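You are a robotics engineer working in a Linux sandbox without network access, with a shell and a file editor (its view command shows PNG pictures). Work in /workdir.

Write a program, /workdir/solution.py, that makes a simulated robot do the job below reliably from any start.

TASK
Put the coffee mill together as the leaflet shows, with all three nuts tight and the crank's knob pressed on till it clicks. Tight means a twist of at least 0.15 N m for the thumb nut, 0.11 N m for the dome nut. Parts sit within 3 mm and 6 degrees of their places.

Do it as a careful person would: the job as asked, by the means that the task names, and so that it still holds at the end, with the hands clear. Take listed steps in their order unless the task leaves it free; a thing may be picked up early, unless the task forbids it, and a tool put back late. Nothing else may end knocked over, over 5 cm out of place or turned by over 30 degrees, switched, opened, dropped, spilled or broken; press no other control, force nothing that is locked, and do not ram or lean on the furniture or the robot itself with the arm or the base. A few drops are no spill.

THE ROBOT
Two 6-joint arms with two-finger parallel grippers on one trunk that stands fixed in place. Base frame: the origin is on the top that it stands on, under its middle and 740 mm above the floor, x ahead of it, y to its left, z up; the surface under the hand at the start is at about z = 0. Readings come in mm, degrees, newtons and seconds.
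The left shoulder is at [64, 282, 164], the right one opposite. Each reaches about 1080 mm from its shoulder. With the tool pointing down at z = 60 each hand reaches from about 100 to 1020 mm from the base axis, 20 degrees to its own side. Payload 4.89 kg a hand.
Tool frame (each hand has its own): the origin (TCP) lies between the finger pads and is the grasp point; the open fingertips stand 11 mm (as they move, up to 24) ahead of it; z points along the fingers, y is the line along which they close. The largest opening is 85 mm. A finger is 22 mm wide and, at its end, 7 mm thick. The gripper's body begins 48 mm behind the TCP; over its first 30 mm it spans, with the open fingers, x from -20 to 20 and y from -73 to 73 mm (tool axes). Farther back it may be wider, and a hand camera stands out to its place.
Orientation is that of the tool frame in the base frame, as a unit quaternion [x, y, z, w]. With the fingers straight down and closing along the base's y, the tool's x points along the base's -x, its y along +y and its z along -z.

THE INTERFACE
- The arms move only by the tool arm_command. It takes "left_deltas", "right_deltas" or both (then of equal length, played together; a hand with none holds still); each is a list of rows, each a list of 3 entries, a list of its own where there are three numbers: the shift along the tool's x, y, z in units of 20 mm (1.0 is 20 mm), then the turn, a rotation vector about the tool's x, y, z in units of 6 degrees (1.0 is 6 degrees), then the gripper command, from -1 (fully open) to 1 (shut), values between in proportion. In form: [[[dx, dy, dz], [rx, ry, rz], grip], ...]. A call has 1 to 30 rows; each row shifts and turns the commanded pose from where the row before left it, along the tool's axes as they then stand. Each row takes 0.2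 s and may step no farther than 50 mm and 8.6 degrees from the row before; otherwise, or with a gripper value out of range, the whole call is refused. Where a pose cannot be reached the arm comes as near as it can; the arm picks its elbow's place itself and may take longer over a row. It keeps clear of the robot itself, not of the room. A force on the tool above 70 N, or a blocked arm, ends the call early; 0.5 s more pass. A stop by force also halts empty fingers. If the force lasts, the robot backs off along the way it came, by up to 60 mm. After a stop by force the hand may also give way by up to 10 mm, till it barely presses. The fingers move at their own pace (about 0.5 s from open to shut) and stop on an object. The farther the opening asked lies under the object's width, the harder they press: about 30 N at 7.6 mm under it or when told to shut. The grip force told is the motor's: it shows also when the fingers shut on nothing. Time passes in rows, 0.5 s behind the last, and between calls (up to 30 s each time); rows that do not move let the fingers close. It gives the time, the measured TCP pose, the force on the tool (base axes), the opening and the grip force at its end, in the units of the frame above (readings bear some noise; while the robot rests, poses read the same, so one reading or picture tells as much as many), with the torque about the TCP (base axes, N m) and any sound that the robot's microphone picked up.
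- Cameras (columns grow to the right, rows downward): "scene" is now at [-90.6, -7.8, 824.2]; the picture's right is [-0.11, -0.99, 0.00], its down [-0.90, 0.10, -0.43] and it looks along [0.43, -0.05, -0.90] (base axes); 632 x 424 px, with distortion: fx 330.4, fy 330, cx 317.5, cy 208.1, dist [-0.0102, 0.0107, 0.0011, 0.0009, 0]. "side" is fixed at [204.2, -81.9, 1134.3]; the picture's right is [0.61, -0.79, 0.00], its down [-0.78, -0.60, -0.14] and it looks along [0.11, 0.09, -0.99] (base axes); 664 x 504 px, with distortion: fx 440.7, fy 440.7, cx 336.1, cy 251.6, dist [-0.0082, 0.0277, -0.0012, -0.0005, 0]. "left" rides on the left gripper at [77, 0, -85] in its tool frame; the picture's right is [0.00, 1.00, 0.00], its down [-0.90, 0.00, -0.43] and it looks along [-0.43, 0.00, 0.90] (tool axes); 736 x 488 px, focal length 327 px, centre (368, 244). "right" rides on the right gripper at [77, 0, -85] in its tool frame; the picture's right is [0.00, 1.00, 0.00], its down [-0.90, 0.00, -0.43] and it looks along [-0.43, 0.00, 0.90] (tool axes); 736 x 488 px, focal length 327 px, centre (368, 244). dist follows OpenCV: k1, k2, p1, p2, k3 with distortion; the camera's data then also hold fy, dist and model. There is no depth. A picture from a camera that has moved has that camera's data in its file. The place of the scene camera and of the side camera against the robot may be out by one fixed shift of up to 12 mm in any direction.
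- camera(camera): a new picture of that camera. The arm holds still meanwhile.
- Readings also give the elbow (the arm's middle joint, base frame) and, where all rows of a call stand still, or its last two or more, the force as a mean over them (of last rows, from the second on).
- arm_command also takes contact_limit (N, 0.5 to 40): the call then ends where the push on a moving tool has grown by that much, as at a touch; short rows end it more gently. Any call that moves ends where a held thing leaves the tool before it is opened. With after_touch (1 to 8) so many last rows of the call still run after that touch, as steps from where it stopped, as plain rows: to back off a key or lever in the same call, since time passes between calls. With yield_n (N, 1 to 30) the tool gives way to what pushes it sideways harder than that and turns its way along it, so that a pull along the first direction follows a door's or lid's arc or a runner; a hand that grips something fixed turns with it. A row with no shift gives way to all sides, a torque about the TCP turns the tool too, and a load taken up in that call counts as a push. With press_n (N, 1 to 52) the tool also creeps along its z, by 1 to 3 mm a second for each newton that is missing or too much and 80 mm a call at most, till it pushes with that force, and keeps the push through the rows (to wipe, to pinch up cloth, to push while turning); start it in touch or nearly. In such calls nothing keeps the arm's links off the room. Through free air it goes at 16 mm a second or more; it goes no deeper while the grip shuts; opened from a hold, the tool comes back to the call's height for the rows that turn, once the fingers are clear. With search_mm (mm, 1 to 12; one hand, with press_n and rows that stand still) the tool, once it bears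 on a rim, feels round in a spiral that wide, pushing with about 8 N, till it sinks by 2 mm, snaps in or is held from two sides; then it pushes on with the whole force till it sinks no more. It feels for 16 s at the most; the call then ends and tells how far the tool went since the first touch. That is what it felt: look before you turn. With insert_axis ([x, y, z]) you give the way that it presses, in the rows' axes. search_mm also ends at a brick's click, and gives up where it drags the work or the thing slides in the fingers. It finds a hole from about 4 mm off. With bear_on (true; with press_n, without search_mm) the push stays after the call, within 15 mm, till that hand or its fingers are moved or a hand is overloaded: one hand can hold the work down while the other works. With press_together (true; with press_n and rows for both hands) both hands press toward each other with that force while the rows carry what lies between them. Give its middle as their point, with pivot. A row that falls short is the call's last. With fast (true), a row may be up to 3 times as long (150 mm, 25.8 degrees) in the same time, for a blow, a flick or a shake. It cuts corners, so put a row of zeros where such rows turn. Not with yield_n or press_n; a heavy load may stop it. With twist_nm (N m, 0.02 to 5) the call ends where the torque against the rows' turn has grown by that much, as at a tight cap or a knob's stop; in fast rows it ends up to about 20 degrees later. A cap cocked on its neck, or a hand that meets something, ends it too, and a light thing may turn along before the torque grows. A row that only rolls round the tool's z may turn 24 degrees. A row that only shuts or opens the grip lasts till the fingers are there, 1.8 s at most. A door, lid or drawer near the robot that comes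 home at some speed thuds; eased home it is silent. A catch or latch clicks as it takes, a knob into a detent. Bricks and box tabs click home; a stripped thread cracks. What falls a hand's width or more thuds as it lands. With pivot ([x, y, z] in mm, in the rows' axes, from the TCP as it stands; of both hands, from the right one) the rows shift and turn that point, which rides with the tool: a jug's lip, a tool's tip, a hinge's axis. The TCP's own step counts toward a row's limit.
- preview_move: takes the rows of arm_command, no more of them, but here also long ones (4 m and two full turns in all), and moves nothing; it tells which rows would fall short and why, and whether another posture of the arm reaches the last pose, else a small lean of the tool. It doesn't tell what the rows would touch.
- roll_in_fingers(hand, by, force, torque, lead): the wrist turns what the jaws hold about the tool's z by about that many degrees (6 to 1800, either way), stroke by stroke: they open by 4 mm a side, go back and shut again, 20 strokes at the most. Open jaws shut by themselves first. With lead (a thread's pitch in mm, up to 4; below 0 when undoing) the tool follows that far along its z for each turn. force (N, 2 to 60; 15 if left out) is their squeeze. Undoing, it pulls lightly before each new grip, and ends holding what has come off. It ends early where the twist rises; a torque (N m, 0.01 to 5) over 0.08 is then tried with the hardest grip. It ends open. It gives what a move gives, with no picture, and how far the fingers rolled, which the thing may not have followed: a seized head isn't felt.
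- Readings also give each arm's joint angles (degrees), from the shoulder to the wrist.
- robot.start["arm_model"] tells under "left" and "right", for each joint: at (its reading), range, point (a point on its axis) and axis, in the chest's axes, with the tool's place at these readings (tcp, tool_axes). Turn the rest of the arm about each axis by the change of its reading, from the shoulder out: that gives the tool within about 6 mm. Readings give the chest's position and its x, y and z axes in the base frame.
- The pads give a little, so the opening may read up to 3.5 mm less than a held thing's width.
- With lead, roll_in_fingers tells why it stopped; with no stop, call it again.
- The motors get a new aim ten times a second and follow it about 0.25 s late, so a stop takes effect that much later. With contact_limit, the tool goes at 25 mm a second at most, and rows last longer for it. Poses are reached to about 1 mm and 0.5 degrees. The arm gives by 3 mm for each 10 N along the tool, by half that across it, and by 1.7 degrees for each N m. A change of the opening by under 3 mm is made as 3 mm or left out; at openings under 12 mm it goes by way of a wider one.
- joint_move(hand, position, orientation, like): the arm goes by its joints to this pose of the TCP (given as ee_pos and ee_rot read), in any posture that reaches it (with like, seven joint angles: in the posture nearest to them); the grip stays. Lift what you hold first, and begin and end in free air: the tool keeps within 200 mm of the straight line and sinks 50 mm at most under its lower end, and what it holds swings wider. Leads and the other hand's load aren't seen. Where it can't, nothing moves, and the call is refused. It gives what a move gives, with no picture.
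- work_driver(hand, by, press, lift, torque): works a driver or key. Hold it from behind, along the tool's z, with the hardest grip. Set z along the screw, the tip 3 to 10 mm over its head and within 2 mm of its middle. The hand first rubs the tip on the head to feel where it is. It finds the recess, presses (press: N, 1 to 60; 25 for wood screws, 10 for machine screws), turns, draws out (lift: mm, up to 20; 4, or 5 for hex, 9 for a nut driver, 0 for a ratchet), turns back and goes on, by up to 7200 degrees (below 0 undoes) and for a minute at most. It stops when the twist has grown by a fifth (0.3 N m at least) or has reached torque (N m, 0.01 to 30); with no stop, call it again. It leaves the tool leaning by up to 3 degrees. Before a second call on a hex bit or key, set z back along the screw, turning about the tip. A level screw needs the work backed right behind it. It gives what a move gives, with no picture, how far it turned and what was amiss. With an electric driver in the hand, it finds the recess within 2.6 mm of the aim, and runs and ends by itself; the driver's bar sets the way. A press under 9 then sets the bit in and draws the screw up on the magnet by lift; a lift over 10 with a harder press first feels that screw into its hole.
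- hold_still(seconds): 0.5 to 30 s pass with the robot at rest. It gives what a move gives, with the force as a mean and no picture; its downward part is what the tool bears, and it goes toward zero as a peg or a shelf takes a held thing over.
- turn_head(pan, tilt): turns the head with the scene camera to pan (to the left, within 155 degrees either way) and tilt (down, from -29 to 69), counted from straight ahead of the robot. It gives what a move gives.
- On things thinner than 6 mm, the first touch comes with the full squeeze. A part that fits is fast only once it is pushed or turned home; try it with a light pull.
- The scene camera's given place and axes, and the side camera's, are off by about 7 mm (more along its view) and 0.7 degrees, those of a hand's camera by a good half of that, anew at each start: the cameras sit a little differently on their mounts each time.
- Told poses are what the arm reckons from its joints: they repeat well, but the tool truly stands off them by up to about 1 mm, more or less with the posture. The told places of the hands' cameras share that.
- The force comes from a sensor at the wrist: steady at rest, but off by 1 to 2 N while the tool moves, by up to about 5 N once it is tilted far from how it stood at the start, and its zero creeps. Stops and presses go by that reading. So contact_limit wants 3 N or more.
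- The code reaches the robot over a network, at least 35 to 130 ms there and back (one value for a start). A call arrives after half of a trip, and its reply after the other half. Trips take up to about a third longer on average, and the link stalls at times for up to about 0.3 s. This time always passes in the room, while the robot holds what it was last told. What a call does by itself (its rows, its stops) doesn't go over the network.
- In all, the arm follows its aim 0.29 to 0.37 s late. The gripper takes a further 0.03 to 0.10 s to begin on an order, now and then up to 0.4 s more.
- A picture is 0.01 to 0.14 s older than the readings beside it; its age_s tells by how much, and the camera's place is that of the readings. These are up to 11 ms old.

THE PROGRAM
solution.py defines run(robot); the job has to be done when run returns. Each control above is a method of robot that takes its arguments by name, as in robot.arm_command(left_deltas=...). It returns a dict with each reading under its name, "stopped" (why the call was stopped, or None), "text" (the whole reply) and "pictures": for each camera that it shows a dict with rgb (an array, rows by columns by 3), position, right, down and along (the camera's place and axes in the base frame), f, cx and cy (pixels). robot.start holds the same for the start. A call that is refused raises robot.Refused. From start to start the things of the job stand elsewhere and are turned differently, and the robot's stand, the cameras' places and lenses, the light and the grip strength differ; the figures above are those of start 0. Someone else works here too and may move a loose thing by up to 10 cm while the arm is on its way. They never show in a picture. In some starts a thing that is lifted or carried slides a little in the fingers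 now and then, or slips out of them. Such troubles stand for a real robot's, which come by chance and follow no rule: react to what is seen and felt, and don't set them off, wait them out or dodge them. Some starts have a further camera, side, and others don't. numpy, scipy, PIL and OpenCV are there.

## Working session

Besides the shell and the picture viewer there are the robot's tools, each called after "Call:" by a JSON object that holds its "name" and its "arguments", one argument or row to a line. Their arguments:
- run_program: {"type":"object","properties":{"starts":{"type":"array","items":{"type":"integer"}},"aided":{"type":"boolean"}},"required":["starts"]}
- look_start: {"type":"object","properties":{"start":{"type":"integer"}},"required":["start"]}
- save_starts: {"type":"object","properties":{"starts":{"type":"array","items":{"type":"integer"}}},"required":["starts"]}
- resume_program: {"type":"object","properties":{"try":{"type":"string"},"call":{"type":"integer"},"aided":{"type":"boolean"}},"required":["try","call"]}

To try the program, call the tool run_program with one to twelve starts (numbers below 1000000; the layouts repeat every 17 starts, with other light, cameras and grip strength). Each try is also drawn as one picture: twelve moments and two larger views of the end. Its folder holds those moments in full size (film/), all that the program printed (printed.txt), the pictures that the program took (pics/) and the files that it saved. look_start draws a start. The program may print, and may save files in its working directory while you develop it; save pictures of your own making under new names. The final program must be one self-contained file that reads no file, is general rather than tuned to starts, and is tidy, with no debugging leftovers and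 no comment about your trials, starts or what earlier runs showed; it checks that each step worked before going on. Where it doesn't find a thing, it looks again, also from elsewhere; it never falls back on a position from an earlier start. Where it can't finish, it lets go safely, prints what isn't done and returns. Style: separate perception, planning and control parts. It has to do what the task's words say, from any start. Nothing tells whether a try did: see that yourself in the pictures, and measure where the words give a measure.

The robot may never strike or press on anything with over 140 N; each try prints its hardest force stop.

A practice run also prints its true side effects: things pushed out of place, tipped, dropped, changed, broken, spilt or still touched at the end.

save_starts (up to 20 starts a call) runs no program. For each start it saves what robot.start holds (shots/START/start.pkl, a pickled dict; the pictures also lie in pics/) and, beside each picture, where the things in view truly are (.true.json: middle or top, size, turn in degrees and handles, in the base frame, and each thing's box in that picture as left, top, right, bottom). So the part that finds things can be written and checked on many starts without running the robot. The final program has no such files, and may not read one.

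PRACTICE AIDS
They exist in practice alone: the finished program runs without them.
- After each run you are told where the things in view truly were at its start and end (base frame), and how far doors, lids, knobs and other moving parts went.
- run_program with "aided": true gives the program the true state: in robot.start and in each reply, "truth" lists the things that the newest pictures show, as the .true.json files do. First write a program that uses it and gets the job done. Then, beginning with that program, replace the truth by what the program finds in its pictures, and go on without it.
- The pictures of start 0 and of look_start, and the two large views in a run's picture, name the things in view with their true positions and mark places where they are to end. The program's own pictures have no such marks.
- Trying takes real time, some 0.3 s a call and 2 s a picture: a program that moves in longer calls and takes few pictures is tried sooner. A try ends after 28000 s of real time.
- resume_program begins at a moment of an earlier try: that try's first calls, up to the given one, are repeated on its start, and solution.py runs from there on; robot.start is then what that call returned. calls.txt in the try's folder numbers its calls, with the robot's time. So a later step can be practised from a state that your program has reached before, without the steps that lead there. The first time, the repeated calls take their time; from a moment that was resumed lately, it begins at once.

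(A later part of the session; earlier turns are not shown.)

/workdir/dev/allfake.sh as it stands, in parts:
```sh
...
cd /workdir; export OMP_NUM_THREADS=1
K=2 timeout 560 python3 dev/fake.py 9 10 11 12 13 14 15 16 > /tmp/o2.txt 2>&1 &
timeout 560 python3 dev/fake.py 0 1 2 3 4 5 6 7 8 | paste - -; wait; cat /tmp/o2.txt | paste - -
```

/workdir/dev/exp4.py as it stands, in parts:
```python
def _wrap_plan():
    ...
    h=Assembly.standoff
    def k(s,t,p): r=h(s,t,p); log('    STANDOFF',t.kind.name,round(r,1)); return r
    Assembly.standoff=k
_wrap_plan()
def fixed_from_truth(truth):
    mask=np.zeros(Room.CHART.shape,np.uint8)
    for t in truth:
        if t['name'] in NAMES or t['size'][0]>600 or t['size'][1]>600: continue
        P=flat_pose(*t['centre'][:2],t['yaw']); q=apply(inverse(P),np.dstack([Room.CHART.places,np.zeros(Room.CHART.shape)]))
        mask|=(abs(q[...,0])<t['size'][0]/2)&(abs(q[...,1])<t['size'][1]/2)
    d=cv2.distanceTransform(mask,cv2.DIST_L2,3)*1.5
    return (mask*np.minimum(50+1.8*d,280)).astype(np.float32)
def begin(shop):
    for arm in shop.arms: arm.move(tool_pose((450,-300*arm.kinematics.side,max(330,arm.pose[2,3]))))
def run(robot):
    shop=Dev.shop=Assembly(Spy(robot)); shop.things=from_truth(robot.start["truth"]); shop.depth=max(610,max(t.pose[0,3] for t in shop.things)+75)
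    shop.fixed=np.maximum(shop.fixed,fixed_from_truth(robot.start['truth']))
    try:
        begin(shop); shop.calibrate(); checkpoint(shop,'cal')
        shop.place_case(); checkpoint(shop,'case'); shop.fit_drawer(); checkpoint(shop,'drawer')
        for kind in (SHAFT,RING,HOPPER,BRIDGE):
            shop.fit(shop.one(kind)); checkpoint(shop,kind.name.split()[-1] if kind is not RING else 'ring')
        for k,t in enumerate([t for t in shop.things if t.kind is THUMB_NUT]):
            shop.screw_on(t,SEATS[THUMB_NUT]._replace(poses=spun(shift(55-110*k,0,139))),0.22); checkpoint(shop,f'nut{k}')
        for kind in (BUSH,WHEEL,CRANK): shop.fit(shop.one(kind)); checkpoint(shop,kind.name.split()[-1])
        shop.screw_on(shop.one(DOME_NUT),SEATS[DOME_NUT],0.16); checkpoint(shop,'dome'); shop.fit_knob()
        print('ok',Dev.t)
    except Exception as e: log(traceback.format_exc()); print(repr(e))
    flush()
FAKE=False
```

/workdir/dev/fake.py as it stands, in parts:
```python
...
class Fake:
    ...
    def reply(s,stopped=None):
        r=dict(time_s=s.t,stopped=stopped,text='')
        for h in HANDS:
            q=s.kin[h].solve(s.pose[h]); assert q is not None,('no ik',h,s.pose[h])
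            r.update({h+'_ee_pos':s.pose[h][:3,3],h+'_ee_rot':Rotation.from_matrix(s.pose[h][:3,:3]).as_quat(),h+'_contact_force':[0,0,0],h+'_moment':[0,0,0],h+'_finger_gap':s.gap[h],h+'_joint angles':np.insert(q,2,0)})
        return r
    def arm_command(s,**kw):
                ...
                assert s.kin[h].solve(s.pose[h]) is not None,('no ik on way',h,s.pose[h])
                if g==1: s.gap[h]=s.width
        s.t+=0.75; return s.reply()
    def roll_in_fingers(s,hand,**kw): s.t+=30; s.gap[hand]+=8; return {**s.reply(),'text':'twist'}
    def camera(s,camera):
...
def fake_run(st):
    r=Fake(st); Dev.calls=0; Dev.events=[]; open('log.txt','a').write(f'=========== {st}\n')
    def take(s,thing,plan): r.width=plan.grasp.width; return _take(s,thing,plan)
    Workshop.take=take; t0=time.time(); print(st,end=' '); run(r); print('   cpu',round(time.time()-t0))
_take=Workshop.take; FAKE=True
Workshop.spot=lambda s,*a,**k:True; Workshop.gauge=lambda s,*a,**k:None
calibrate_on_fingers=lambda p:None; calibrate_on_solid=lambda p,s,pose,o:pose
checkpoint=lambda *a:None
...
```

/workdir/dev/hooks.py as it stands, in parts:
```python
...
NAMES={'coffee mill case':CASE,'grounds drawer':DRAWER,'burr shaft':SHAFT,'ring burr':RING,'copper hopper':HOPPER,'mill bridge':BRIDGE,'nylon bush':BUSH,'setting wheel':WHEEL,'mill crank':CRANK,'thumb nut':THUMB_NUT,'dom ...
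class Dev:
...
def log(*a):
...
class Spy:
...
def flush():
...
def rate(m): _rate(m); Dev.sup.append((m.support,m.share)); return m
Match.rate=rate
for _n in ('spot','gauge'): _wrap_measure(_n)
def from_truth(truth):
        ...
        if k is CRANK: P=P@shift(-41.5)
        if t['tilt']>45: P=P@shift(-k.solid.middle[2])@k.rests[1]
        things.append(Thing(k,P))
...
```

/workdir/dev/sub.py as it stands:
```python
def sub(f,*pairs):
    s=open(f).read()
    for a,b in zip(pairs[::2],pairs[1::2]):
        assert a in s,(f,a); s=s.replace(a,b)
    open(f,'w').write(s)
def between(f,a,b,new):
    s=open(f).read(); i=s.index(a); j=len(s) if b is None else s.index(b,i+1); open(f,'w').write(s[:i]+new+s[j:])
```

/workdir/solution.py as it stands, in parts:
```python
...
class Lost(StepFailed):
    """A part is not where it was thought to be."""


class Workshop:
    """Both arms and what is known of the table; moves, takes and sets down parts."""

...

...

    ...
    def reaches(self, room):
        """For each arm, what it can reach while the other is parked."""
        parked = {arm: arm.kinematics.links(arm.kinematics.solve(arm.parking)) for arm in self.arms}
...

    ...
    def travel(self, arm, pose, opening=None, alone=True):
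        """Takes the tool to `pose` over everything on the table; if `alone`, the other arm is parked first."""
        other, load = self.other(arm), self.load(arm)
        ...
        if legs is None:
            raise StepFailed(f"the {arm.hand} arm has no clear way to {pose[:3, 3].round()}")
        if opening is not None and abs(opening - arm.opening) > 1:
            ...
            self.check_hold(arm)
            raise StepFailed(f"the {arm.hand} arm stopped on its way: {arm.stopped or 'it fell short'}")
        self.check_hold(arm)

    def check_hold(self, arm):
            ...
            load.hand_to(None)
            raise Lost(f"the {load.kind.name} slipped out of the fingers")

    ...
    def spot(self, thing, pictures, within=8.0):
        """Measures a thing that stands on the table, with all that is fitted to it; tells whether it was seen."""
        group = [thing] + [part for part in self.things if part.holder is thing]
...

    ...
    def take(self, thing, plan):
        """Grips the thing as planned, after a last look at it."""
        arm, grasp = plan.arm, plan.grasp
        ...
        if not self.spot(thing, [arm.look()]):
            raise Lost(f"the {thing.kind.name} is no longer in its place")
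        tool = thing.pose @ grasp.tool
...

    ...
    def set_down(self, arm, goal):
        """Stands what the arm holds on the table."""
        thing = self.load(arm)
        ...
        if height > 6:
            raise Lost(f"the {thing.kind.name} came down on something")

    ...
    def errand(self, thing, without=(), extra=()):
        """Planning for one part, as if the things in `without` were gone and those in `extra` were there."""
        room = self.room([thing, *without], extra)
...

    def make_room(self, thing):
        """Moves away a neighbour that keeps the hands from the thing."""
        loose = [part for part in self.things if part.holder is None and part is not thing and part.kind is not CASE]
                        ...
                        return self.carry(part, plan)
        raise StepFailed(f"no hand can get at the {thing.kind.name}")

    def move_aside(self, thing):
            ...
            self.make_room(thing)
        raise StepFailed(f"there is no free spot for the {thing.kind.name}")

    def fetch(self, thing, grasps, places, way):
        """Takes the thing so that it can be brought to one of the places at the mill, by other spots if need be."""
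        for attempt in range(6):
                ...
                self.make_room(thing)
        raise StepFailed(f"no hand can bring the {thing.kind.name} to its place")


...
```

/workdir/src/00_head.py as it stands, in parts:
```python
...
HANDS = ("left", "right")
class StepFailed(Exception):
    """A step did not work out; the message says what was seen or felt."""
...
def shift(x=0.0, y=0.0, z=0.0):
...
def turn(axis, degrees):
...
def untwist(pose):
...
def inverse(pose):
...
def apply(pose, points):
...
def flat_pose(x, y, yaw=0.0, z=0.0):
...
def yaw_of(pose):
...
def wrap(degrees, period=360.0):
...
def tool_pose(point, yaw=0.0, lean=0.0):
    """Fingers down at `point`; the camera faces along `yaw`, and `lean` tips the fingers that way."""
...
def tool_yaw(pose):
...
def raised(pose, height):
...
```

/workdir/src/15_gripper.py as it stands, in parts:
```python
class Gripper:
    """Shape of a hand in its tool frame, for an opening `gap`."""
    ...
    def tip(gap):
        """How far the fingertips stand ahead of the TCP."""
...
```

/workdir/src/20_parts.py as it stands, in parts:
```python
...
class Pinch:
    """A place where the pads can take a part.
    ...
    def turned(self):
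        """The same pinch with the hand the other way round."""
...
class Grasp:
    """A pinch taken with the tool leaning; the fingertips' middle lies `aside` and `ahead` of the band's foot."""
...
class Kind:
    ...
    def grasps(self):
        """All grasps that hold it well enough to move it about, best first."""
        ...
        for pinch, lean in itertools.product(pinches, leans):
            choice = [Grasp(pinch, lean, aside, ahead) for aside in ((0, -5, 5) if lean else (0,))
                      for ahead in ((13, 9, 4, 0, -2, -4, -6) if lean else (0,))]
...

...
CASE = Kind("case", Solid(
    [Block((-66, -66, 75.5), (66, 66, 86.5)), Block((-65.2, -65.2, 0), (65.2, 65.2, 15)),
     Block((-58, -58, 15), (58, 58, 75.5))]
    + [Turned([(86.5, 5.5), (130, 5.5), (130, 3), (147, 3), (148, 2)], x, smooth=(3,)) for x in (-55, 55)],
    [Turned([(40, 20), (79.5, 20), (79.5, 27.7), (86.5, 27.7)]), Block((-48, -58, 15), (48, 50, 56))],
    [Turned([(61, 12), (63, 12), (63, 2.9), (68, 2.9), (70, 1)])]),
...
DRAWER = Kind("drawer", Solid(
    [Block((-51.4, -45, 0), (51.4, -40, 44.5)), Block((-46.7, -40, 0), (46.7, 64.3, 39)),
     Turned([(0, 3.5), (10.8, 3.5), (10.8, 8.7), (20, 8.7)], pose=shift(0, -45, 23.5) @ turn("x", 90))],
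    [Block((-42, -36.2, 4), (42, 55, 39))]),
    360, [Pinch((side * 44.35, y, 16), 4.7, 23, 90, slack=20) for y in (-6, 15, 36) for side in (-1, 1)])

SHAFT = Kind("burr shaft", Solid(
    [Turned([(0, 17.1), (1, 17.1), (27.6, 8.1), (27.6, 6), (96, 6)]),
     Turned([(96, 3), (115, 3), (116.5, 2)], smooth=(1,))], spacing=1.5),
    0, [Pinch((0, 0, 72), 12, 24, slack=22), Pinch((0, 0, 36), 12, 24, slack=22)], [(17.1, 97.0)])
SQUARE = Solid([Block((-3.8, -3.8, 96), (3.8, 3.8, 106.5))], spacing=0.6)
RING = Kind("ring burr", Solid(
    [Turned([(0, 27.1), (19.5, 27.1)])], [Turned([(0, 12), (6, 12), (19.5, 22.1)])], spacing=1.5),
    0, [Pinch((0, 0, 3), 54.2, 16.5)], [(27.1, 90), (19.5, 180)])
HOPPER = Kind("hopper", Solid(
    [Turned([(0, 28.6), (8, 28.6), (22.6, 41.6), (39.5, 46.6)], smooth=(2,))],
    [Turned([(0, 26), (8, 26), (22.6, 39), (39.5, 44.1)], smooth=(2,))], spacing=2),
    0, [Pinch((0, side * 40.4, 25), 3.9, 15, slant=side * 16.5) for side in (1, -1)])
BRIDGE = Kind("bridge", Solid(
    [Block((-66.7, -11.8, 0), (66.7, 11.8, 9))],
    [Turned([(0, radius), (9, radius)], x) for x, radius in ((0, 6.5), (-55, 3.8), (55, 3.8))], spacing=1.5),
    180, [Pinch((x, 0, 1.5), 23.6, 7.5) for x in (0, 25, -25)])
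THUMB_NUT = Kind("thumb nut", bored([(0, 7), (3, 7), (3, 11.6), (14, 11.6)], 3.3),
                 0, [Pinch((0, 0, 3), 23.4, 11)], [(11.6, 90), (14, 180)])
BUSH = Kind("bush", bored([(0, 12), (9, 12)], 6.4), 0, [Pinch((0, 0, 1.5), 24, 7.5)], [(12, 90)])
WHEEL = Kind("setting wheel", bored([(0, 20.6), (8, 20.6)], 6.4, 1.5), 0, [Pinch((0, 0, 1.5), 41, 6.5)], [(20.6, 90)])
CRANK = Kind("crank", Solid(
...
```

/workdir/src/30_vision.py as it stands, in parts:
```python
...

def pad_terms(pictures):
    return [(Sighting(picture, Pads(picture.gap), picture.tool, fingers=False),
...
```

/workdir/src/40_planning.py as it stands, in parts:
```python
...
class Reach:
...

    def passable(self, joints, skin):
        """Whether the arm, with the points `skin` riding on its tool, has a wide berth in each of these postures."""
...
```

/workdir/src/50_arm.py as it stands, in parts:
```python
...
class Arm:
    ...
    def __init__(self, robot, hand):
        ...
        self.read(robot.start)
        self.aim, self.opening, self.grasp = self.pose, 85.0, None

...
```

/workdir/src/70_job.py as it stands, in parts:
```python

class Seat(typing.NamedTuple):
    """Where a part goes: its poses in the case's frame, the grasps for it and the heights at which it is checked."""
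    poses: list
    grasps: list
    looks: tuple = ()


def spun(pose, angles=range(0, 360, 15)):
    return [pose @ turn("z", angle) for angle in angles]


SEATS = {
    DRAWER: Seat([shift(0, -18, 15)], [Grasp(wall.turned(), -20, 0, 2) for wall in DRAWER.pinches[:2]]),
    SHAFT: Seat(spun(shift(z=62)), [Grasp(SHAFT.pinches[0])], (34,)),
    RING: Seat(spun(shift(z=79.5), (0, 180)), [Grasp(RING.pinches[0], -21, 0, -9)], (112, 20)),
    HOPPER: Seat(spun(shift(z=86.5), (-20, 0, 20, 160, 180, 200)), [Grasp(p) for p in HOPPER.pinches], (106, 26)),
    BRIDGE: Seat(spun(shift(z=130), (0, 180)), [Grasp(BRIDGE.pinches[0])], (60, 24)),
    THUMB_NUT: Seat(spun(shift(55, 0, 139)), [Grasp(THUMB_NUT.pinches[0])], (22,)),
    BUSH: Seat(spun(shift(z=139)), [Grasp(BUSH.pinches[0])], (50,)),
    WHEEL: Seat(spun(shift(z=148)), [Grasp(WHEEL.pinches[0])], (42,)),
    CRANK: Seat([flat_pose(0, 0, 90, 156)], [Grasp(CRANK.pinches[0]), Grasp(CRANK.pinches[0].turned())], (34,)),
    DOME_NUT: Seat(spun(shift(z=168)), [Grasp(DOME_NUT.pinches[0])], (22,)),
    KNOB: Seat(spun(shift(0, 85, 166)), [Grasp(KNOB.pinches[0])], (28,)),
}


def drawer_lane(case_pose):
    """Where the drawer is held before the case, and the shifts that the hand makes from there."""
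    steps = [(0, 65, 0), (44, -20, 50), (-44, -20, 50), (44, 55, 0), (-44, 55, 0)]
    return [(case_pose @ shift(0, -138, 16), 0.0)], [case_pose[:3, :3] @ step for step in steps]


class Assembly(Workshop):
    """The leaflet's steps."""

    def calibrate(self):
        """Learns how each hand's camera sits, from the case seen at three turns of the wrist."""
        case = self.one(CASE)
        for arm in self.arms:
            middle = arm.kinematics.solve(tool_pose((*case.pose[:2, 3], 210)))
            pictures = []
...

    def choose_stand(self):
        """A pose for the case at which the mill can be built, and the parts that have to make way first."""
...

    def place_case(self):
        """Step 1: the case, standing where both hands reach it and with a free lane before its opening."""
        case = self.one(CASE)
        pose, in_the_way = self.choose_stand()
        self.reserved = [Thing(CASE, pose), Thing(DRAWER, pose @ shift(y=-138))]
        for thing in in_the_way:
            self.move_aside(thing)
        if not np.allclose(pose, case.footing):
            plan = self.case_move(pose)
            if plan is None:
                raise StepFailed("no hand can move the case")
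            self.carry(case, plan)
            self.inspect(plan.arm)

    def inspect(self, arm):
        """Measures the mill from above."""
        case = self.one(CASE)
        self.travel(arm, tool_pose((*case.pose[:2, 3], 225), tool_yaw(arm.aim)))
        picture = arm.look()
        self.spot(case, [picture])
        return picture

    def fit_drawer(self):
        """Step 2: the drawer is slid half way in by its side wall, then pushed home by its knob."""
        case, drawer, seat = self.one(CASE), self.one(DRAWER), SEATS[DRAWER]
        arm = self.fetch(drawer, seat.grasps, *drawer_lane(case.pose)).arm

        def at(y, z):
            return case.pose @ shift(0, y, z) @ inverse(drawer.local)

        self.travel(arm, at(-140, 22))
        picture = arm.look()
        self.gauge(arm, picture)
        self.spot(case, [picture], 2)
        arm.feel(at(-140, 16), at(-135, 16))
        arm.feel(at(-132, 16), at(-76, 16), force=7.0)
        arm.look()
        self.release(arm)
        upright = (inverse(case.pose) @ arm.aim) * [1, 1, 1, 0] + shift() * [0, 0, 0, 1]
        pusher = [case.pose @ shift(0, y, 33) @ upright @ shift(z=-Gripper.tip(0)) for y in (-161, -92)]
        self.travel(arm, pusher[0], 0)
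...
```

```bash
cd /workdir && cat > src/60_hands.py <<'EOF'


class Lost(StepFailed):
    """A part is not where it was thought to be."""

    def __init__(self, thing, why):
        super().__init__(f"the {thing.kind.name} {why}")
        self.thing = thing


class Workshop:
    """Both arms and what is known of the table; moves, takes and sets down parts."""

    def __init__(self, robot):
        self.robot, self.arms = robot, [Arm(robot, hand) for hand in HANDS]
        self.things, self.reserved, self.fixed, self.depth = [], [], Room.mast(), 610.0

    def one(self, kind):
        return next(thing for thing in self.things if thing.kind is kind)

    def other(self, arm):
        return self.arms[arm is self.arms[0]]

    def load(self, arm):
        return next((thing for thing in self.things if thing.holder is arm), None)

    def group(self, thing):
        """The thing and all that is fitted to it."""
        return [thing] + [part for part in self.things if part.holder is thing]

    def scenery(self, without=()):
        return [(thing.kind.solid, thing.pose) for thing in self.things if thing not in without]

    def room(self, without=(), extra=()):
        standing = [thing for thing in self.things if thing not in without and thing.holder not in self.arms]
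        return Room(self.fixed, standing + list(extra), self.depth)

    def reaches(self, room):
        """For each arm, what it can reach while the other is parked."""
        parked = {arm: arm.kinematics.links(arm.kinematics.solve(arm.parking)) for arm in self.arms}
        return {arm: Reach(arm.kinematics, parked[self.other(arm)], room) for arm in self.arms}

    # -- moving ---------------------------------------------------------------

    def travel(self, arm, pose, opening=None, alone=True):
        """Takes the tool to `pose` over everything on the table; if `alone`, the other arm is parked first."""
        other, load = self.other(arm), self.load(arm)
        if alone and not other.parked:
            self.travel(other, other.parking, alone=False)
        skin = Gripper.skin(round(max(arm.gap, opening or 0)))[::2]
        if load:
            skin = np.vstack([skin, apply(load.local, load.kind.solid.skin[::len(load.kind.solid.skin) // 300])])
        legs = Reach(arm.kinematics, other.kinematics.links(other.joints), self.room()).route(arm.aim, pose, skin)
        if legs is None:
            raise StepFailed(f"the {arm.hand} arm has no clear way to {pose[:3, 3].round()}")
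        arrived = True
        if opening is not None and abs(opening - arm.opening) > 1:
            if legs[0][-1][2, 3] > arm.aim[2, 3] + 2:
                arrived = arm.play(legs.pop(0))
            arm.opening = opening if arrived else arm.opening
        arrived = arrived and arm.play([pose for leg in legs for pose in leg + leg[-1:]] + [pose])
        self.check_hold(arm)
        if not arrived:
            raise StepFailed(f"the {arm.hand} arm stopped on its way: {arm.stopped or 'it fell short'}")

    def hover(self, point, opening=None, arms=None):
        """Brings the handiest arm over a point, fingers down; returns that arm."""
        reaches, options = self.reaches(self.room()), []
        for arm, yaw, lean in itertools.product(arms or self.arms, range(0, 360, 15), (0, 20, -20, 40, -40)):
            pose = tool_pose(point, yaw, lean)
            strain, joints = reaches[arm].effort([pose])
            if strain < np.inf and reaches[arm].passable([joints], Gripper.skin(85)[::4]):
                busy = arm.parked + 5 * bool(self.load(arm))
                options.append((strain + busy + abs(lean) / 10 + np.abs(joints - arm.joints).max() / 200, arm, pose))
        if not options:
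            raise StepFailed(f"no arm reaches {np.round(point)}")
        _, arm, pose = min(options, key=lambda option: option[0])
        self.travel(arm, pose, None if self.load(arm) else opening)
        return arm

    def look_round(self, arm, point):
        """Three pictures with the open hand over a point, the wrist turned between them."""
        middle = arm.kinematics.solve(tool_pose(point, 90 * arm.kinematics.side))
        if middle is None:
            raise StepFailed(f"the {arm.hand} arm does not reach {np.round(point)}")
        pictures = []
        for spin in np.array([-70, 0, 70]) * (-1 if arm.joints[5] > 0 else 1):
            self.travel(arm, arm.kinematics.frames(np.r_[middle[:5], spin])[5], 85)
            pictures.append(arm.look())
        return pictures

    def check_hold(self, arm):
        load = self.load(arm)
        if load and arm.gap < max(arm.grasp.width - 6, 0.25 * arm.grasp.width):
            load.hand_to(None)
            raise Lost(load, "slipped out of the fingers")

    # -- measuring ------------------------------------------------------------

    def spot(self, thing, pictures, within=8.0):
        """Measures a thing that stands on the table, with all that is fitted to it; tells whether it was seen."""
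        group = self.group(thing)
        members = [(part.kind.solid, part.pose) for part in group]
        turns = bool(thing.kind.period) or abs(thing.pose[2, 2]) < 0.95
        span = np.arange(-within, within + 0.1, 1.0)
        match = Match(members, thing.footing, pictures, self.scenery(group))
        match.scan(span, span, 0, 0, 0, np.linspace(-0.8, 0.8, 7) * within if turns else 0)
        match.refine((2, 2, 0.3 if thing.kind is CASE else 0.1, 0, 0, 2 * turns)).rate()
        seen = match.support > 0.35 and match.share > 0.1
        if seen:
            thing.local = match.pose
        return seen

    def in_fingers(self, arm, picture):
        """A match for the held part that moves along the pads, along their closing line and upward."""
        load, middle = self.load(arm), apply(arm.pose, arm.grasp.middle)
        return Match([(load.kind.solid, load.pose)], shift(*middle) @ turn("z", tool_yaw(arm.pose)), [picture])

    def gauge_gripped(self, arm):
        """Measures where the fingers have taken a part that still stands."""
        load = self.load(arm)
        match = self.in_fingers(arm, arm.look()).scan(np.arange(-4, 4.1, 0.5), 0, 0, 0, 0, 0, blur=1.0)
        match.refine((1, 0.3, 0, 0, 0, 0.5 * bool(load.kind.period)), (3, 2, 2, 1.5)).rate()
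        if match.support > 0.3:
            load.hand_to(arm, match.pose)
        arm.taken = load.local

    def gauge_carried(self, arm, picture):
        """Measures whether the part has slid down or swung in the fingers; tells whether it has by much."""
        load = self.load(arm)
        spin = 0.3 * bool(load.kind.period)
        firm = self.in_fingers(arm, picture).refine((0.15, 0.2, 0.15, 0, 0.1, spin), (2, 2, 1.5, 1.5)).rate()
        slid = self.in_fingers(arm, picture)
        slid.scan(0, 0, np.arange(-12, 2.1, 0.5), 0, np.arange(-14, 14.1, 2.0), 0, blur=1.0)
        slid.refine((0.2, 0.2, 1.5, 0.3, 1.5, spin), (3, 2, 2, 1.5)).rate()
        match = slid if slid.support > firm.support + 0.08 else firm
        if match.support > 0.3:
            load.hand_to(arm, match.pose)
        drift = untwist(inverse(arm.taken) @ load.local)
        return np.linalg.norm(drift[:3]) > 2.5 or np.linalg.norm(drift[3:5]) > 3

    # -- taking and setting down ----------------------------------------------

    def grip(self, arm, thing, grasp, height):
        """Comes down from `height` over the grasp and shuts the fingers there; returns the tool pose it aimed at."""
        tool = thing.pose @ grasp.tool
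        arm.feel(raised(tool, height), tool, force=8.0)
        if arm.pose[2, 3] > tool[2, 3] + 2.5:
            arm.move(raised(tool, height))
            raise Lost(thing, "is not free: the fingers met something on their way down")
        arm.jaws(0)
        arm.grasp, gap = grasp, arm.gap
        if not max(grasp.width - 4, 0.25 * grasp.width) < gap < grasp.width + 2:
            arm.jaws(grasp.opening)
            arm.move(raised(tool, height))
            raise Lost(thing, f"is not as it seemed: the fingers closed to {gap:.1f} mm on it")
        return tool

    def take(self, thing, plan):
        """Grips the thing as planned, after a last look at it."""
        arm, grasp = plan.arm, plan.grasp
        thing.local = plan.source
        tool = thing.pose @ grasp.tool
        top = apply(thing.pose, thing.kind.solid.skin)[:, 2].max()
        height = np.clip(top + 45 - tool[2, 3], 40, 80)
        self.travel(arm, raised(tool, height), grasp.opening)
        if not self.spot(thing, [arm.look()]):
            raise Lost(thing, "is no longer in its place")
        off = self.grip(arm, thing, grasp, height)[:3, 3]
        off = apply(inverse(arm.pose), off)
        thing.holder, thing.local = arm, shift(off[0], 0, off[2]) @ inverse(grasp.tool)
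        self.gauge_gripped(arm)

    def release(self, arm, holder=None, pose=None):
        self.load(arm).hand_to(holder, pose)
        arm.jaws(arm.grasp.opening)

    def set_down(self, arm, goal):
        """Stands what the arm holds on the table."""
        thing = self.load(arm)
        self.travel(arm, raised(goal, 25) @ inverse(thing.local))
        self.gauge_carried(arm, arm.look())
        arm.feel(raised(goal, 12) @ inverse(thing.local), raised(goal, -5) @ inverse(thing.local),
                 force=8.0 if thing.kind is CASE else 4.0)
        self.check_hold(arm)
        if thing.pose[2, 3] - goal[2, 3] > 10:
            raise Lost(thing, "came down on something")
        self.release(arm, None, goal)

    def carry(self, thing, plan):
        self.take(thing, plan)
        self.set_down(plan.arm, plan.goal)

    def put_away(self, arm):
        """Sets what the arm holds on a free spot."""
        thing = self.load(arm)
        errand = self.errand(thing)
        for rest in thing.kind.rests:
            holds = errand.stop(itertools.islice(errand.free_spots(rest), 60)).holds(arm.grasp).get(arm)
            if holds:
                return self.set_down(arm, min(holds, key=lambda hold: hold[0])[2])
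        raise StepFailed(f"there is no free spot for the {thing.kind.name}")

    # -- fetching -------------------------------------------------------------

    def errand(self, thing, without=(), extra=()):
        """Planning for one part, as if the things in `without` were gone and those in `extra` were there."""
        room = self.room([thing, *without], extra)
        spare = self.room([thing, *without], [*extra, *self.reserved])
        return Errand(thing, room, spare, self.reaches(room), self.one(CASE).pose[:2, 3])

    def make_room(self, thing):
        """Moves away a neighbour that keeps the hands from the thing."""
        loose = [part for part in self.things if part.holder is None and part is not thing and part.kind is not CASE]
        loose.sort(key=lambda part: np.linalg.norm(part.pose[:2, 3] - thing.pose[:2, 3]))
        for count in range(1, 4):
            if self.errand(thing, loose[:count]).within_reach():
                for part in reversed(loose[:count]):
                    plan = self.errand(part).aside()
                    if plan is not None:
                        return self.carry(part, plan)
        raise StepFailed(f"no hand can get at the {thing.kind.name}")

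    def move_aside(self, thing):
        for _ in range(4):
            plan = self.errand(thing).aside()
            if plan is not None:
                return self.carry(thing, plan)
            self.make_room(thing)
        raise StepFailed(f"there is no free spot for the {thing.kind.name}")

    def fetch(self, thing, grasps, places, way, arms=None):
        """Takes the thing so that it can be brought to one of the places at the mill, by other spots if need be."""
        for attempt in range(6):
            errand = self.errand(thing)
            reaches = {arm: errand.reaches[arm] for arm in arms or self.arms}
            target = Stop(places, self.room([thing] + self.group(self.one(CASE))), reaches, way)
            if not any(target.holds(grasp) for grasp in grasps):
                break
            plan = cheapest_transfer(errand.here, target, grasps) if thing.upright else None
            relay = errand.relay(target, grasps) if plan is None or plan.cost - plan.grasp.cost > 5 + attempt else None
            if relay is not None:
                self.carry(thing, relay)
            elif plan is not None:
                self.take(thing, plan)
                return plan
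            else:
                self.make_room(thing)
        raise StepFailed(f"no hand can bring the {thing.kind.name} to its place")
EOF
python3 - <<'EOF'
exec(open('dev/sub.py').read())
s=open('src/70_job.py').read()
mid=s[s.index("    def choose_stand"):s.index("    def place_case")]
open('src/70_job.py','w').write('''

class Seat(typing.NamedTuple):
    """Where a part goes: its poses in the frame of its `base`, the grasps for it and the heights to look from."""
    poses: list
    grasps: list
    looks: tuple = ()
    base: Kind = CASE


def spun(pose, angles=range(0, 360, 15)):
    return [pose @ turn("z", angle) for angle in angles]


SEATS = {
    DRAWER: Seat([shift(0, -18, 15)], [Grasp(wall.turned(), -20, 0, 2) for wall in DRAWER.pinches[:2]]),
    SHAFT: Seat(spun(shift(z=62)), [Grasp(SHAFT.pinches[0])], (34,)),
    RING: Seat(spun(shift(z=79.5), (0, 180)), [Grasp(RING.pinches[0], -21, 0, -9)], (112, 20)),
    HOPPER: Seat(spun(shift(z=86.5), (-20, 0, 20, 160, 180, 200)), [Grasp(p) for p in HOPPER.pinches], (106, 26)),
    BRIDGE: Seat(spun(shift(z=130), (0, 180)), [Grasp(BRIDGE.pinches[0])], (64, 24)),
    THUMB_NUT: Seat(spun(shift(55, 0, 139)), [Grasp(THUMB_NUT.pinches[0])], (28, 16)),
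    BUSH: Seat(spun(shift(z=139)), [Grasp(BUSH.pinches[0])], (54,)),
    WHEEL: Seat(spun(shift(z=148)), [Grasp(WHEEL.pinches[0])], (45,)),
    CRANK: Seat([flat_pose(0, 0, 90, 156)], [Grasp(CRANK.pinches[0]), Grasp(CRANK.pinches[0].turned())], (38, 27)),
    DOME_NUT: Seat(spun(shift(z=168)), [Grasp(DOME_NUT.pinches[0])], (28, 17)),
    KNOB: Seat(spun(shift(85, 0, 10)), [Grasp(KNOB.pinches[0])], (34, 23), CRANK),
}
STUDS = [SEATS[THUMB_NUT]._replace(poses=spun(shift(x, 0, 139))) for x in (55, -55)]
CRANK_HOLDS = [Grasp(Pinch((85, 0, 1), 20, 9, 180, slack=26), lean, 0, 8) for lean in (58, 66, 75)]
CRANK_TURNS = [Grasp(CRANK.pinches[1]), Grasp(CRANK.pinches[1].turned())]


def drawer_lane(case_pose):
    """Where the drawer is held before the case, and the shifts that the hand makes from there."""
    steps = [(0, 82, 0), (44, -15, 50), (-44, -15, 50), (44, 55, 0), (-44, 55, 0)]
    return [(case_pose @ shift(0, -138, 16), 0.0)], [case_pose[:3, :3] @ step for step in steps]


class Assembly(Workshop):
    """The leaflet's steps."""

    def calibrate(self):
        """Learns how each hand's camera sits, from the case seen at three turns of the wrist."""
        case = self.one(CASE)
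        for arm in self.arms:
            pictures = self.look_round(arm, (*case.pose[:2, 3], 210))
            calibrate_on_fingers(pictures)
            self.spot_mill(pictures, 8)
            pose = calibrate_on_solid(pictures, CASE.solid, case.pose, self.scenery([case]))
            case.local = flat_pose(*pose[:2, 3], yaw_of(pose), pose[2, 3])

    def spot_mill(self, pictures, within=4):
        """Measures where the mill stands and, once the crank is on, which way that points."""
        case, crank = self.one(CASE), self.one(CRANK)
        if not (self.spot(case, pictures, within) or self.spot(case, pictures, 14)):
            raise Lost(case, "is no longer in its place")
        if crank.holder is case:
            match = Match([(CRANK.solid, crank.pose)], crank.pose, pictures, self.scenery([crank]))
            known = copy.copy(match).refine((0.3, 0.3, 0.3, 0, 0, 2)).rate()
            match.scan(0, 0, 0, 0, 0, np.arange(-180, 180, 1.5)).refine((0.3, 0.3, 0.3, 0, 0, 2)).rate()
            match = match if match.support > known.support + 0.12 else known
            crank.local = flat_pose(0, 0, yaw_of(inverse(case.pose) @ match.pose), crank.local[2, 3])

    def inspect(self):
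        """Measures the mill from above."""
        picture = self.hover((*self.one(CASE).pose[:2, 3], 250)).look()
        self.spot_mill([picture], 8)
        return picture

    # -- case and drawer ------------------------------------------------------

''' + mid + '''    def place_case(self):
        """Stands the case where both hands reach it, with a free lane before its opening."""
        case = self.one(CASE)
        pose, in_the_way = self.choose_stand()
        self.reserved = [Thing(CASE, pose), Thing(DRAWER, pose @ shift(y=-138))]
        for thing in in_the_way:
            self.move_aside(thing)
        if not np.allclose(pose, case.footing):
            plan = self.case_move(pose)
            if plan is None:
                raise StepFailed("no hand can move the case")
            self.carry(case, plan)
            self.inspect()

    def fit_drawer(self):
        """Slides the drawer most of the way in by its side wall, then pushes it home by its knob."""
        case, drawer, seat = self.one(CASE), self.one(DRAWER), SEATS[DRAWER]
        if drawer.holder is not case:
            self.slide_drawer(case, drawer, seat)
        reaches = self.reaches(self.room())
        pushes = [(arm, [case.pose @ tool_pose((0, y, 32), yaw, lean) @ shift(z=-Gripper.tip(0))
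                         for y in (drawer.local[1, 3] - 87, -93)])
                  for arm in self.arms for yaw, lean in ((-90, -20), (-90, -35), (90, 30))]
        efforts = [reaches[arm].effort(way + [raised(way[0], 60)])[0] + arm.parked for arm, way in pushes]
        arm, (start, end) = pushes[np.argmin(efforts + np.arange(len(pushes)) % 3)]
        self.travel(arm, start, 0)
        for _ in range(3):
            if arm.feel(end, force=10.0, step=3.0) or np.linalg.norm(arm.pose[:3, 3] - end[:3, 3]) < 5:
                break
        arm.move(shift(*case.pose[:3, 1] * -14) @ arm.aim, raised(end, 60) @ shift())
        drawer.local = seat.poses[0]
        picture = arm.look()
        match = Match([(DRAWER.solid, drawer.pose)], drawer.pose, [picture], self.scenery([drawer]))
        self.spot_mill([picture], 6)
        match = Match([(DRAWER.solid, drawer.pose)], drawer.pose, [picture], self.scenery([drawer]))
        match.scan(0, np.arange(-50, 2.1, 1.0), 0, 0, 0, 0).refine((0.5, 2, 0.5, 0, 0, 0.5)).rate()
        out = -(inverse(drawer.pose) @ match.pose)[1, 3]
        if out > 2:
            drawer.local = drawer.local @ shift(y=-out)
            raise StepFailed(f"the drawer still stands {out:.0f} mm out")
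        self.reserved = []

    def slide_drawer(self, case, drawer, seat):
        arm = self.fetch(drawer, seat.grasps, *drawer_lane(case.pose)).arm

        def at(y, z):
            return case.pose @ shift(0, y, z) @ inverse(drawer.local)

        self.travel(arm, at(-140, 22))
        for lift in (16, 17, 15):
            picture = arm.look()
            self.gauge_carried(arm, picture)
            self.spot_mill([picture])
            arm.feel(at(-140, lift), at(-135, lift))
            arm.feel(at(-132, lift), at(-58, lift), force=7.0)
            self.check_hold(arm)
            if (inverse(case.pose) @ drawer.pose)[1, 3] > -80:
                self.release(arm, case, case.pose @ shift(0, (inverse(case.pose) @ drawer.pose)[1, 3], 15))
                arm.move(shift(*case.pose[:3, :3] @ (0, -12, 40)) @ arm.aim)
                return
            arm.move(at(-140, lift), at(-140, 22))
        raise StepFailed("the drawer does not go into its opening")

    # -- parts that are set on from above -------------------------------------

    def bring(self, thing, seat, costs=None, arms=None):
        """Fetches the part and holds it over its seat; returns the arm and the chosen pose on the seat."""
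        base = self.one(seat.base)
        places = [(base.pose @ pose, cost) for pose, cost in zip(seat.poses, costs or itertools.repeat(0.0))]
        plan = self.fetch(thing, seat.grasps, places, [(0, 0, seat.looks[0])], arms)
        self.travel(plan.arm, raised(plan.goal, seat.looks[0]) @ inverse(thing.local))
        return plan.arm, inverse(base.pose) @ plan.goal

    def over(self, arm, seat, place, height):
        """The tool pose that holds the part at a height over its seat."""
        return raised(self.one(seat.base).pose @ place, height) @ inverse(self.load(arm).local)

    def standoff(self, arm, seat, place):
        """How far the held part is above its seat."""
        self.check_hold(arm)
        return (inverse(self.one(seat.base).pose @ place) @ self.load(arm).pose)[2, 3]

    def measure(self, arm, pictures=(), strict=False):
        """Measures the held part and the mill; with `strict`, a part that has slid has to be taken anew."""
        picture = arm.look()
        slid = self.gauge_carried(arm, picture)
        self.spot_mill([*pictures, picture])
        if slid and strict:
            raise StepFailed(f"the {self.load(arm).kind.name} has slid in the fingers")
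        return picture

    def lower(self, arm, seat, place, pictures=(), strict=False):
        """Lowers the part, correcting at each height to look from, till it meets something; returns its standoff."""
        for upper, under in zip(seat.looks, seat.looks[1:] + (-6,)):
            self.measure(arm, pictures, strict)
            if not arm.feel(self.over(arm, seat, place, upper - 2), self.over(arm, seat, place, under), force=4.0):
                break
        return self.standoff(arm, seat, place)

    def leave(self, arm, thing, pose):
        """Lets go of a part that sits on the mill, and checks in a picture that it stays."""
        case = self.one(CASE)
        thing.hand_to(case, pose)
        arm.jaws(arm.grasp.opening)
        arm.move(raised(arm.aim, 60))
        picture = arm.look()
        self.spot_mill([picture])
        match = Match([(thing.kind.solid, thing.pose)], thing.pose, [picture], self.scenery([thing]))
        if match.scan(*[np.arange(-2, 2.1, 1.0)] * 2, 0, 0, 0, 0).rate().support < 0.15 and match.share > 0.2:
            thing.hand_to(None)
            raise Lost(thing, "has not stayed in its place")

    def fit(self, kind, seat=None, costs=None):
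        """Sets a part on its seat; where it hangs up, feels round for the way down, and else tries anew."""
        thing, seat = self.one(kind), seat or SEATS[kind]
        arm, place = self.bring(thing, seat, costs)
        for attempt, swing in enumerate((0, 0, 15, -15) if kind is CRANK else (0, 0, 0)):
            aim = place @ turn("z", swing)
            gap = self.lower(arm, seat, aim)
            if gap > 2.5:
                arm.press(10, search_mm=2 + min(attempt, 2))
                gap = self.standoff(arm, seat, aim)
            if -5 < gap < 2.5 + attempt:
                return self.leave(arm, thing, self.one(CASE).pose @ aim)
            arm.move(raised(arm.aim, max(0, seat.looks[0] - gap)))
        raise StepFailed(f"the {kind.name} stays {gap:.0f} mm above its seat")

    def fit_crank(self):
        """Sets the crank on the shaft's square, pointing sideways so that a hand can hold it later."""
        case, shaft = self.one(CASE), self.one(SHAFT)
        arm = min(self.arms, key=lambda arm: arm.parked)
        pictures = self.look_round(arm, (*case.pose[:2, 3], 190))
        self.spot_mill(pictures)
        angle = square_angle(case.pose @ SEATS[SHAFT].poses[0], pictures, self.scenery())
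        poses = [flat_pose(0, 0, angle + quarter, 156) for quarter in range(0, 360, 90)]
        costs = [0.0 if self.crank_holds(case.pose @ pose) else 3.0 for pose in poses]
        self.fit(CRANK, SEATS[CRANK]._replace(poses=poses), costs)

    def crank_holds(self, pose):
        """The ways, best first, as (cost, arm, grasp), to hold the crank while the other hand turns the dome nut."""
        room, found = self.room(self.group(self.one(CASE))), []
        for arm, grasp in itertools.product(self.arms, CRANK_HOLDS):
            turner = self.other(arm).kinematics
            joints = turner.solve(tool_pose((*pose[:2, 3], 205), 90 * turner.side))
            if joints is not None and room.crowding([pose @ grasp.tool], grasp.opening)[0] < np.inf:
                sweep = np.vstack([turner.links(np.r_[joints[:5], spin]) for spin in range(-160, 161, 20)])
                cost = Reach(arm.kinematics, sweep, room).effort([pose @ grasp.tool, raised(pose @ grasp.tool, 50)])[0]
                found.append((cost + grasp.lean / 30, arm, grasp))
        return sorted((hold for hold in found if hold[0] < 4.5), key=lambda hold: hold[0])

    def turn_crank(self, angle):
        """Turns the crank by its arm till it points along `angle` in the case's frame."""
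        case, crank = self.one(CASE), self.one(CRANK)
        for _ in range(5):
            left = wrap(angle - yaw_of(crank.local))
            if abs(left) < 1.2:
                return
            reaches = self.reaches(self.room())
            arcs = [(arm, grasp, *reaches[arm].stretch([crank.pose @ turn("z", part) @ grasp.tool
                                                        for part in np.linspace(0, left, 2 + int(abs(left) / 7))]))
                    for arm in self.arms for grasp in CRANK_TURNS]
            arm, grasp, count, _ = max(arcs, key=lambda arc: arc[2] - (arc[3] + 0.5 * arc[0].parked) / 10)
            self.travel(arm, raised(crank.pose @ grasp.tool, 55), grasp.opening)
            self.spot_mill([arm.look()])
            self.grip(arm, crank, grasp, 50)
            parts = np.linspace(0, wrap(angle - yaw_of(crank.local)), 2 + int(abs(left) / 7))[:count]
            arm.play([crank.pose @ turn("z", part) @ inverse(crank.pose) @ arm.aim for part in parts])
            crank.local = crank.local @ turn("z", parts[-1])
            arm.jaws(grasp.opening)
            arm.move(raised(arm.aim, 70))
            self.spot_mill([arm.look()])
        raise StepFailed("the crank does not come to point as the leaflet shows")

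    # -- nuts and knob --------------------------------------------------------

    def start_nut(self, arm, nut, seat, place):
        """Sets the held nut on its stud and turns it under a light push till a light pull shows that it has caught."""
        for attempt in range(3):
            first = self.measure(arm, strict=True)
            swing = -Arm.STROKE / 2 - arm.wound
            arm.spin(swing, 0)
            place, free = place @ turn("z", -swing), arm.force[2]
            gap = self.lower(arm, seat._replace(looks=seat.looks), place, [first], strict=True)
            if attempt:
                arm.press(6, search_mm=2)
            axis = flat_pose(*nut.pose[:2, 3])
            arm.press(4, [axis @ turn("z", -part) @ inverse(axis) @ arm.aim for part in np.linspace(0, Arm.STROKE, 40)])
            self.check_hold(arm)
            place, seated = place @ turn("z", -Arm.STROKE), arm.pose
            arm.move(raised(seated, 2.5))
            if arm.force[2] < free - 2.5:
                arm.move(seated)
                return nut.hand_to(self.one(CASE))
            arm.move(raised(seated, seat.looks[0] - gap))
        raise StepFailed(f"the {nut.kind.name} does not catch on its thread")

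    def tighten(self, arm, nut, seat, torque):
        """Runs down a nut that the fingers are at, in long strokes while it turns freely, and tightens it."""
        grasp = arm.grasp = seat.grasps[0]

        def centred():
            return nut.pose @ turn("z", tool_yaw(arm.aim) - tool_yaw(nut.pose)) @ grasp.tool

        for _ in range(10):
            nut.local = flat_pose(*nut.local[:2, 3], z=nut.local[2, 3])
            arm.spin(-Arm.STROKE / 2 - arm.wound, grasp.width + 10, centred())
            free = arm.spin(Arm.STROKE, 0, twist_nm=0.06)
            if arm.gap < grasp.width - 6:
                nut.hand_to(None)
                raise Lost(nut, "has come off its stud")
            nut.local[2, 3] = max(seat.poses[0][2, 3], nut.local[2, 3] - (arm.wound + Arm.STROKE / 2) / 360)
            if not free:
                break
        arm.spin(-75 - arm.wound, grasp.width + 10, centred())
        for _ in range(4):
            arm.roll(1800, force=15, torque=torque, lead=1.0)
            if "torque asked" in arm.text:
                return self.leave(arm, nut, self.one(CASE).pose @ seat.poses[0])
        raise StepFailed(f"the {nut.kind.name} does not come tight")

    def fit_thumb_nut(self, seat):
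        case = self.one(CASE)
        nut = min((thing for thing in self.things if thing.kind is THUMB_NUT and thing.holder is None),
                  key=lambda thing: np.linalg.norm((case.pose @ seat.poses[0] - thing.pose)[:2, 3]))
        arm, place = self.bring(nut, seat)
        self.start_nut(arm, nut, seat, place)
        self.tighten(arm, nut, seat, 0.22)

    def fit_dome_nut(self):
        """One hand keeps the crank from turning while the other screws the nut on."""
        case, crank, nut, seat = self.one(CASE), self.one(CRANK), self.one(DOME_NUT), SEATS[DOME_NUT]
        if not self.crank_holds(crank.pose):
            swings = (swing for swing in sorted(range(-180, 180, 15), key=abs)
                      if all(self.crank_holds(crank.pose @ turn("z", swing + play)) for play in (-4, 4)))
            self.turn_crank(yaw_of(crank.local) + next(swings, 0))
        holds = self.crank_holds(crank.pose)
        if not holds:
            raise StepFailed("no hand can hold the crank")
        _, holder, grasp = holds[0]
        arm, place = self.bring(nut, seat, arms=[self.other(holder)])
        self.measure(arm, strict=True)
        self.travel(holder, raised(crank.pose @ grasp.tool, 50), grasp.opening, alone=False)
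        self.grip(holder, crank, grasp, 45)
        self.start_nut(arm, nut, seat, place)
        self.tighten(arm, nut, seat, 0.17)
        holder.jaws(grasp.opening)
        holder.move(raised(holder.aim, 45))

    def fit_knob(self):
        """Presses the knob on the crank's pin, ever harder, till it clicks."""
        knob, seat = self.one(KNOB), SEATS[KNOB]
        arm, place = self.bring(knob, seat)
        self.lower(arm, seat, place, strict=True)
        for force in range(12, 53, 8):
            arm.press(force)
            clicked = arm.heard("click")
            self.standoff(arm, seat, place)
            arm.look()
            if clicked:
                break
        self.leave(arm, knob, self.one(CRANK).pose @ place)
''')
sub('src/40_planning.py','''    def passable(self''','''    def stretch(self, tools):
        """How many of these poses the arm can run through from the first on, and the greatest strain on the way."""
        worst, last = 0.0, self.kinematics.solve(tools[0])
        for count, tool in enumerate(tools):
            joints = self.kinematics.solve(tool)
            if self.strain(joints) == np.inf or np.abs(joints - last).max() > 30:
                return count, worst
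            worst, last = max(worst, self.strain(joints)), joints
        return len(tools), worst

    def passable(self''')
sub('src/30_vision.py','''def pad_terms(''','''def square_angle(shaft_pose, pictures, others):
    """How far the square on the shaft is turned about the shaft's axis."""
    angles, span = np.arange(-45, 45, 3.0), np.arange(-1.5, 1.6, 0.3)
    supports = np.zeros(len(angles))
    for picture in pictures:
        matches = [Match([(SQUARE, shaft_pose @ turn("z", angle))], shaft_pose, [picture], others) for angle in angles]
        supports += [match.scan(span, span, 0, 0, 0, 0, blur=0.5).rate().support for match in matches]
    return angles[np.argmax(ndimage.gaussian_filter1d(supports, 1.5, mode="wrap"))]


def pad_terms(''')
sub('src/20_parts.py',"((0, -5, 5) if lean else (0,))","((0, -5, 5, -8, 8) if lean else (0,))","for y in (-6, 15, 36)","for y in (-12, 15, 36)")
sub('src/50_arm.py',"self.aim, self.opening, self.grasp = self.pose, 85.0, None","self.aim, self.opening, self.grasp, self.taken = self.pose, 85.0, None, None")
sub('src/70_job.py','''        picture = arm.look()
        match = Match([(DRAWER.solid, drawer.pose)], drawer.pose, [picture], self.scenery([drawer]))
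        self.spot_mill''','''        picture = arm.look()
        self.spot_mill''',"raised(end, 60) @ shift())","raised(start, 70))","seat._replace(looks=seat.looks)","seat")
sub('dev/hooks.py',"('spot','gauge')","('spot','gauge_gripped','gauge_carried')","def k(s,t,p): r=h(s,t,p); log('    STANDOFF',t.kind.name,round(r,1)); return r","def k(s,a,*p): r=h(s,a,*p); log('    STANDOFF',s.load(a).kind.name,round(r,1)); return r",
"if t['tilt']>45: P=P@","if k is KNOB: P=P@turn('z',180)\n        if t['tilt']>45: P=P@")
open('dev/hooks.py','a').write('''_sq=square_angle
def square_angle(*a):
    r=_sq(*a); log('    SQUARE',r); return r
_lv=Assembly.leave
def _leave(s,arm,t,pose):
    try: return _lv(s,arm,t,pose)
    finally: log('    LEAVE',t.kind.name,'sup',*[f'{a:.2f}/{b:.2f}' for a,b in Dev.sup[-3:]],'crank',round(yaw_of(s.one(CRANK).local),1))
Assembly.leave=_leave
''')
open('dev/exp5.py','w').write('''def fixed_from_truth(truth):
    mask=np.zeros(Room.CHART.shape,np.uint8); x,y=np.moveaxis(Room.CHART.places,-1,0)
    for t in truth:
        if t['name'] in NAMES or t['size'][0]>600 or t['size'][1]>600: continue
        P=flat_pose(*t['centre'][:2],t['yaw']); q=apply(inverse(P),np.dstack([Room.CHART.places,np.zeros(Room.CHART.shape)]))
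        mask|=(abs(q[...,0])<t['size'][0]/2)&(abs(q[...,1])<t['size'][1]/2)
    mask|=(abs(y)>540)&(x>290)
    big=cv2.morphologyEx(mask,cv2.MORPH_OPEN,np.ones((60,60),np.uint8))
    d=cv2.distanceTransform(big,cv2.DIST_L2,3)*1.5
    return np.maximum((mask-big)*55,big*np.minimum(4+2.7*d,280)).astype(np.float32)
def begin(shop):
    for arm in shop.arms: arm.move(tool_pose((450,-300*arm.kinematics.side,max(330,arm.pose[2,3]))))
def truth_recover(shop,e):
    for arm in shop.arms:
        if not shop.load(arm) and arm.opening<1 and arm.gap>1: arm.jaws(arm.gap+20)
    if isinstance(e,Lost):
        t=e.thing; arm=shop.hover((*np.clip(t.pose[:2,3],(220,-400),(450,400)),300)); arm.look()
        C=[q for q in from_truth(Dev.truth) if q.kind is t.kind and not any(o is not t and o.kind is t.kind and np.linalg.norm((o.pose-q.pose)[:2,3])<10 for o in shop.things)]
        if C and t.holder is None: t.local=C[0].pose
    for arm in shop.arms:
        if shop.load(arm): shop.put_away(arm)
def run(robot):
    shop=Dev.shop=Assembly(Spy(robot)); shop.things=from_truth(robot.start["truth"]); shop.depth=max(610,max(t.pose[0,3] for t in shop.things)+75)
    shop.fixed=np.maximum(shop.fixed,fixed_from_truth(robot.start['truth']))
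    P=functools.partial
    steps=[('cal',shop.calibrate),('case',shop.place_case),('drawer',shop.fit_drawer)]+[(k.name.split()[k is not RING and -1],P(shop.fit,k)) for k in(SHAFT,RING,HOPPER,BRIDGE)]+[(f'nut{k}',P(shop.fit_thumb_nut,s)) for k,s in enumerate(STUDS)]+[('bush',P(shop.fit,BUSH)),('wheel',P(shop.fit,WHEEL)),('crank',shop.fit_crank),('dome',shop.fit_dome_nut),('turn',P(shop.turn_crank,90)),('knob',shop.fit_knob),('turn2',P(shop.turn_crank,90))]
    try:
        begin(shop)
        for tag,step in steps:
            for k in range(4):
                try: step(); break
                except StepFailed as e:
                    log('TROUBLE',e); print(tag,e)
                    if k==3 or FAKE: raise
                    truth_recover(shop,e)
            checkpoint(shop,tag)
        shop.inspect(); print('ok',Dev.t)
    except Exception as e: log(traceback.format_exc()); print(repr(e))
    flush()
FAKE=False
''')
sub('dev/fake.py',"def take(s,thing,plan): r.width=plan.grasp.width; return _take(s,thing,plan)\n    Workshop.take=take;","def grip(s,arm,thing,grasp,h): r.width[arm.hand]=grasp.width; return _grip(s,arm,thing,grasp,h)\n    Workshop.grip=grip;","_take=Workshop.take;","_grip=Workshop.grip;","s.gap[h]=s.width","s.gap[h]=s.width[h]","s.t=0;","s.t=0; s.width={}; s.spins=0;",
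"Workshop.gauge=lambda s,*a,**k:None","""Workshop.gauge_carried=lambda s,*a,**k:None; Workshop.gauge_gripped=lambda s,*a,**k:None
def _rate(m): m.support=m.share=0.7; return m
Match.scan=lambda m,*a,**k:m; Match.refine=lambda m,*a,**k:m; Match.rate=_rate
square_angle=lambda pose,*a:float(int(pose[0,3]*77)%90-45)
_st=Assembly.standoff; Assembly.standoff=lambda s,*a:_st(s,*a)+6*(s.load(a[0]).kind in SEATS)""","'text':'twist'","'text':'torque asked'","r=dict(time_s=s.t,stopped=stopped,text='')","r=dict(time_s=s.t,stopped=stopped,text='heard: click')","h+'_contact_force':[0,0,0]","h+'_contact_force':[0,0,-s.t]",
"s.t+=0.75; return s.reply()","s.t+=0.75; s.spins+='twist_nm' in kw; return s.reply('twist' if 'twist_nm' in kw and s.spins%6==0 else None)")
EOF
./build.sh dev/hooks.py dev/exp5.py && time bash dev/allfake.sh
```

```text
1832 solution.py
Traceback (most recent call last):	  File "/workdir/dev/fake.py", line 3, in <module>
  File "solution.py", line 1822, in <module>	    for _n in ('spot','gauge'): _wrap_measure(_n)
                                ~~~~~~~~~~~~~^^^^	  File "solution.py", line 1813, in _wrap_measure
  File "<stdin>", line 365, in <module>
  File "<string>", line 4, in sub
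AssertionError: ('dev/hooks.py', "def k(s,t,p): r=h(s,t,p); log('    STANDOFF',t.kind.name,round(r,1)); return r")
cat: dev/exp5.py: No such file or directory
Traceback (most recent call last):
  File "/workdir/dev/fake.py", line 3, in <module>
    exec(compile(open('/workdir/solution.py').read(),'solution.py','exec'))
    ~~~~^^^^^^^^^^^^^^^^^^^^^^^^^^^^^^^^^^^^^^^^^^^^^^^^^^^^^^^^^^^^^^^^^^^
  File "solution.py", line 1822, in <module>
    for _n in ('spot','gauge'): _wrap_measure(_n)
                                ~~~~~~~~~~~~~^^^^
  File "solution.py", line 1813, in _wrap_measure
    f=getattr(Workshop,name)
AttributeError: type object 'Workshop' has no attribute 'gauge'

real	0m0.635s
user	0m0.859s
sys	0m0.136s
```

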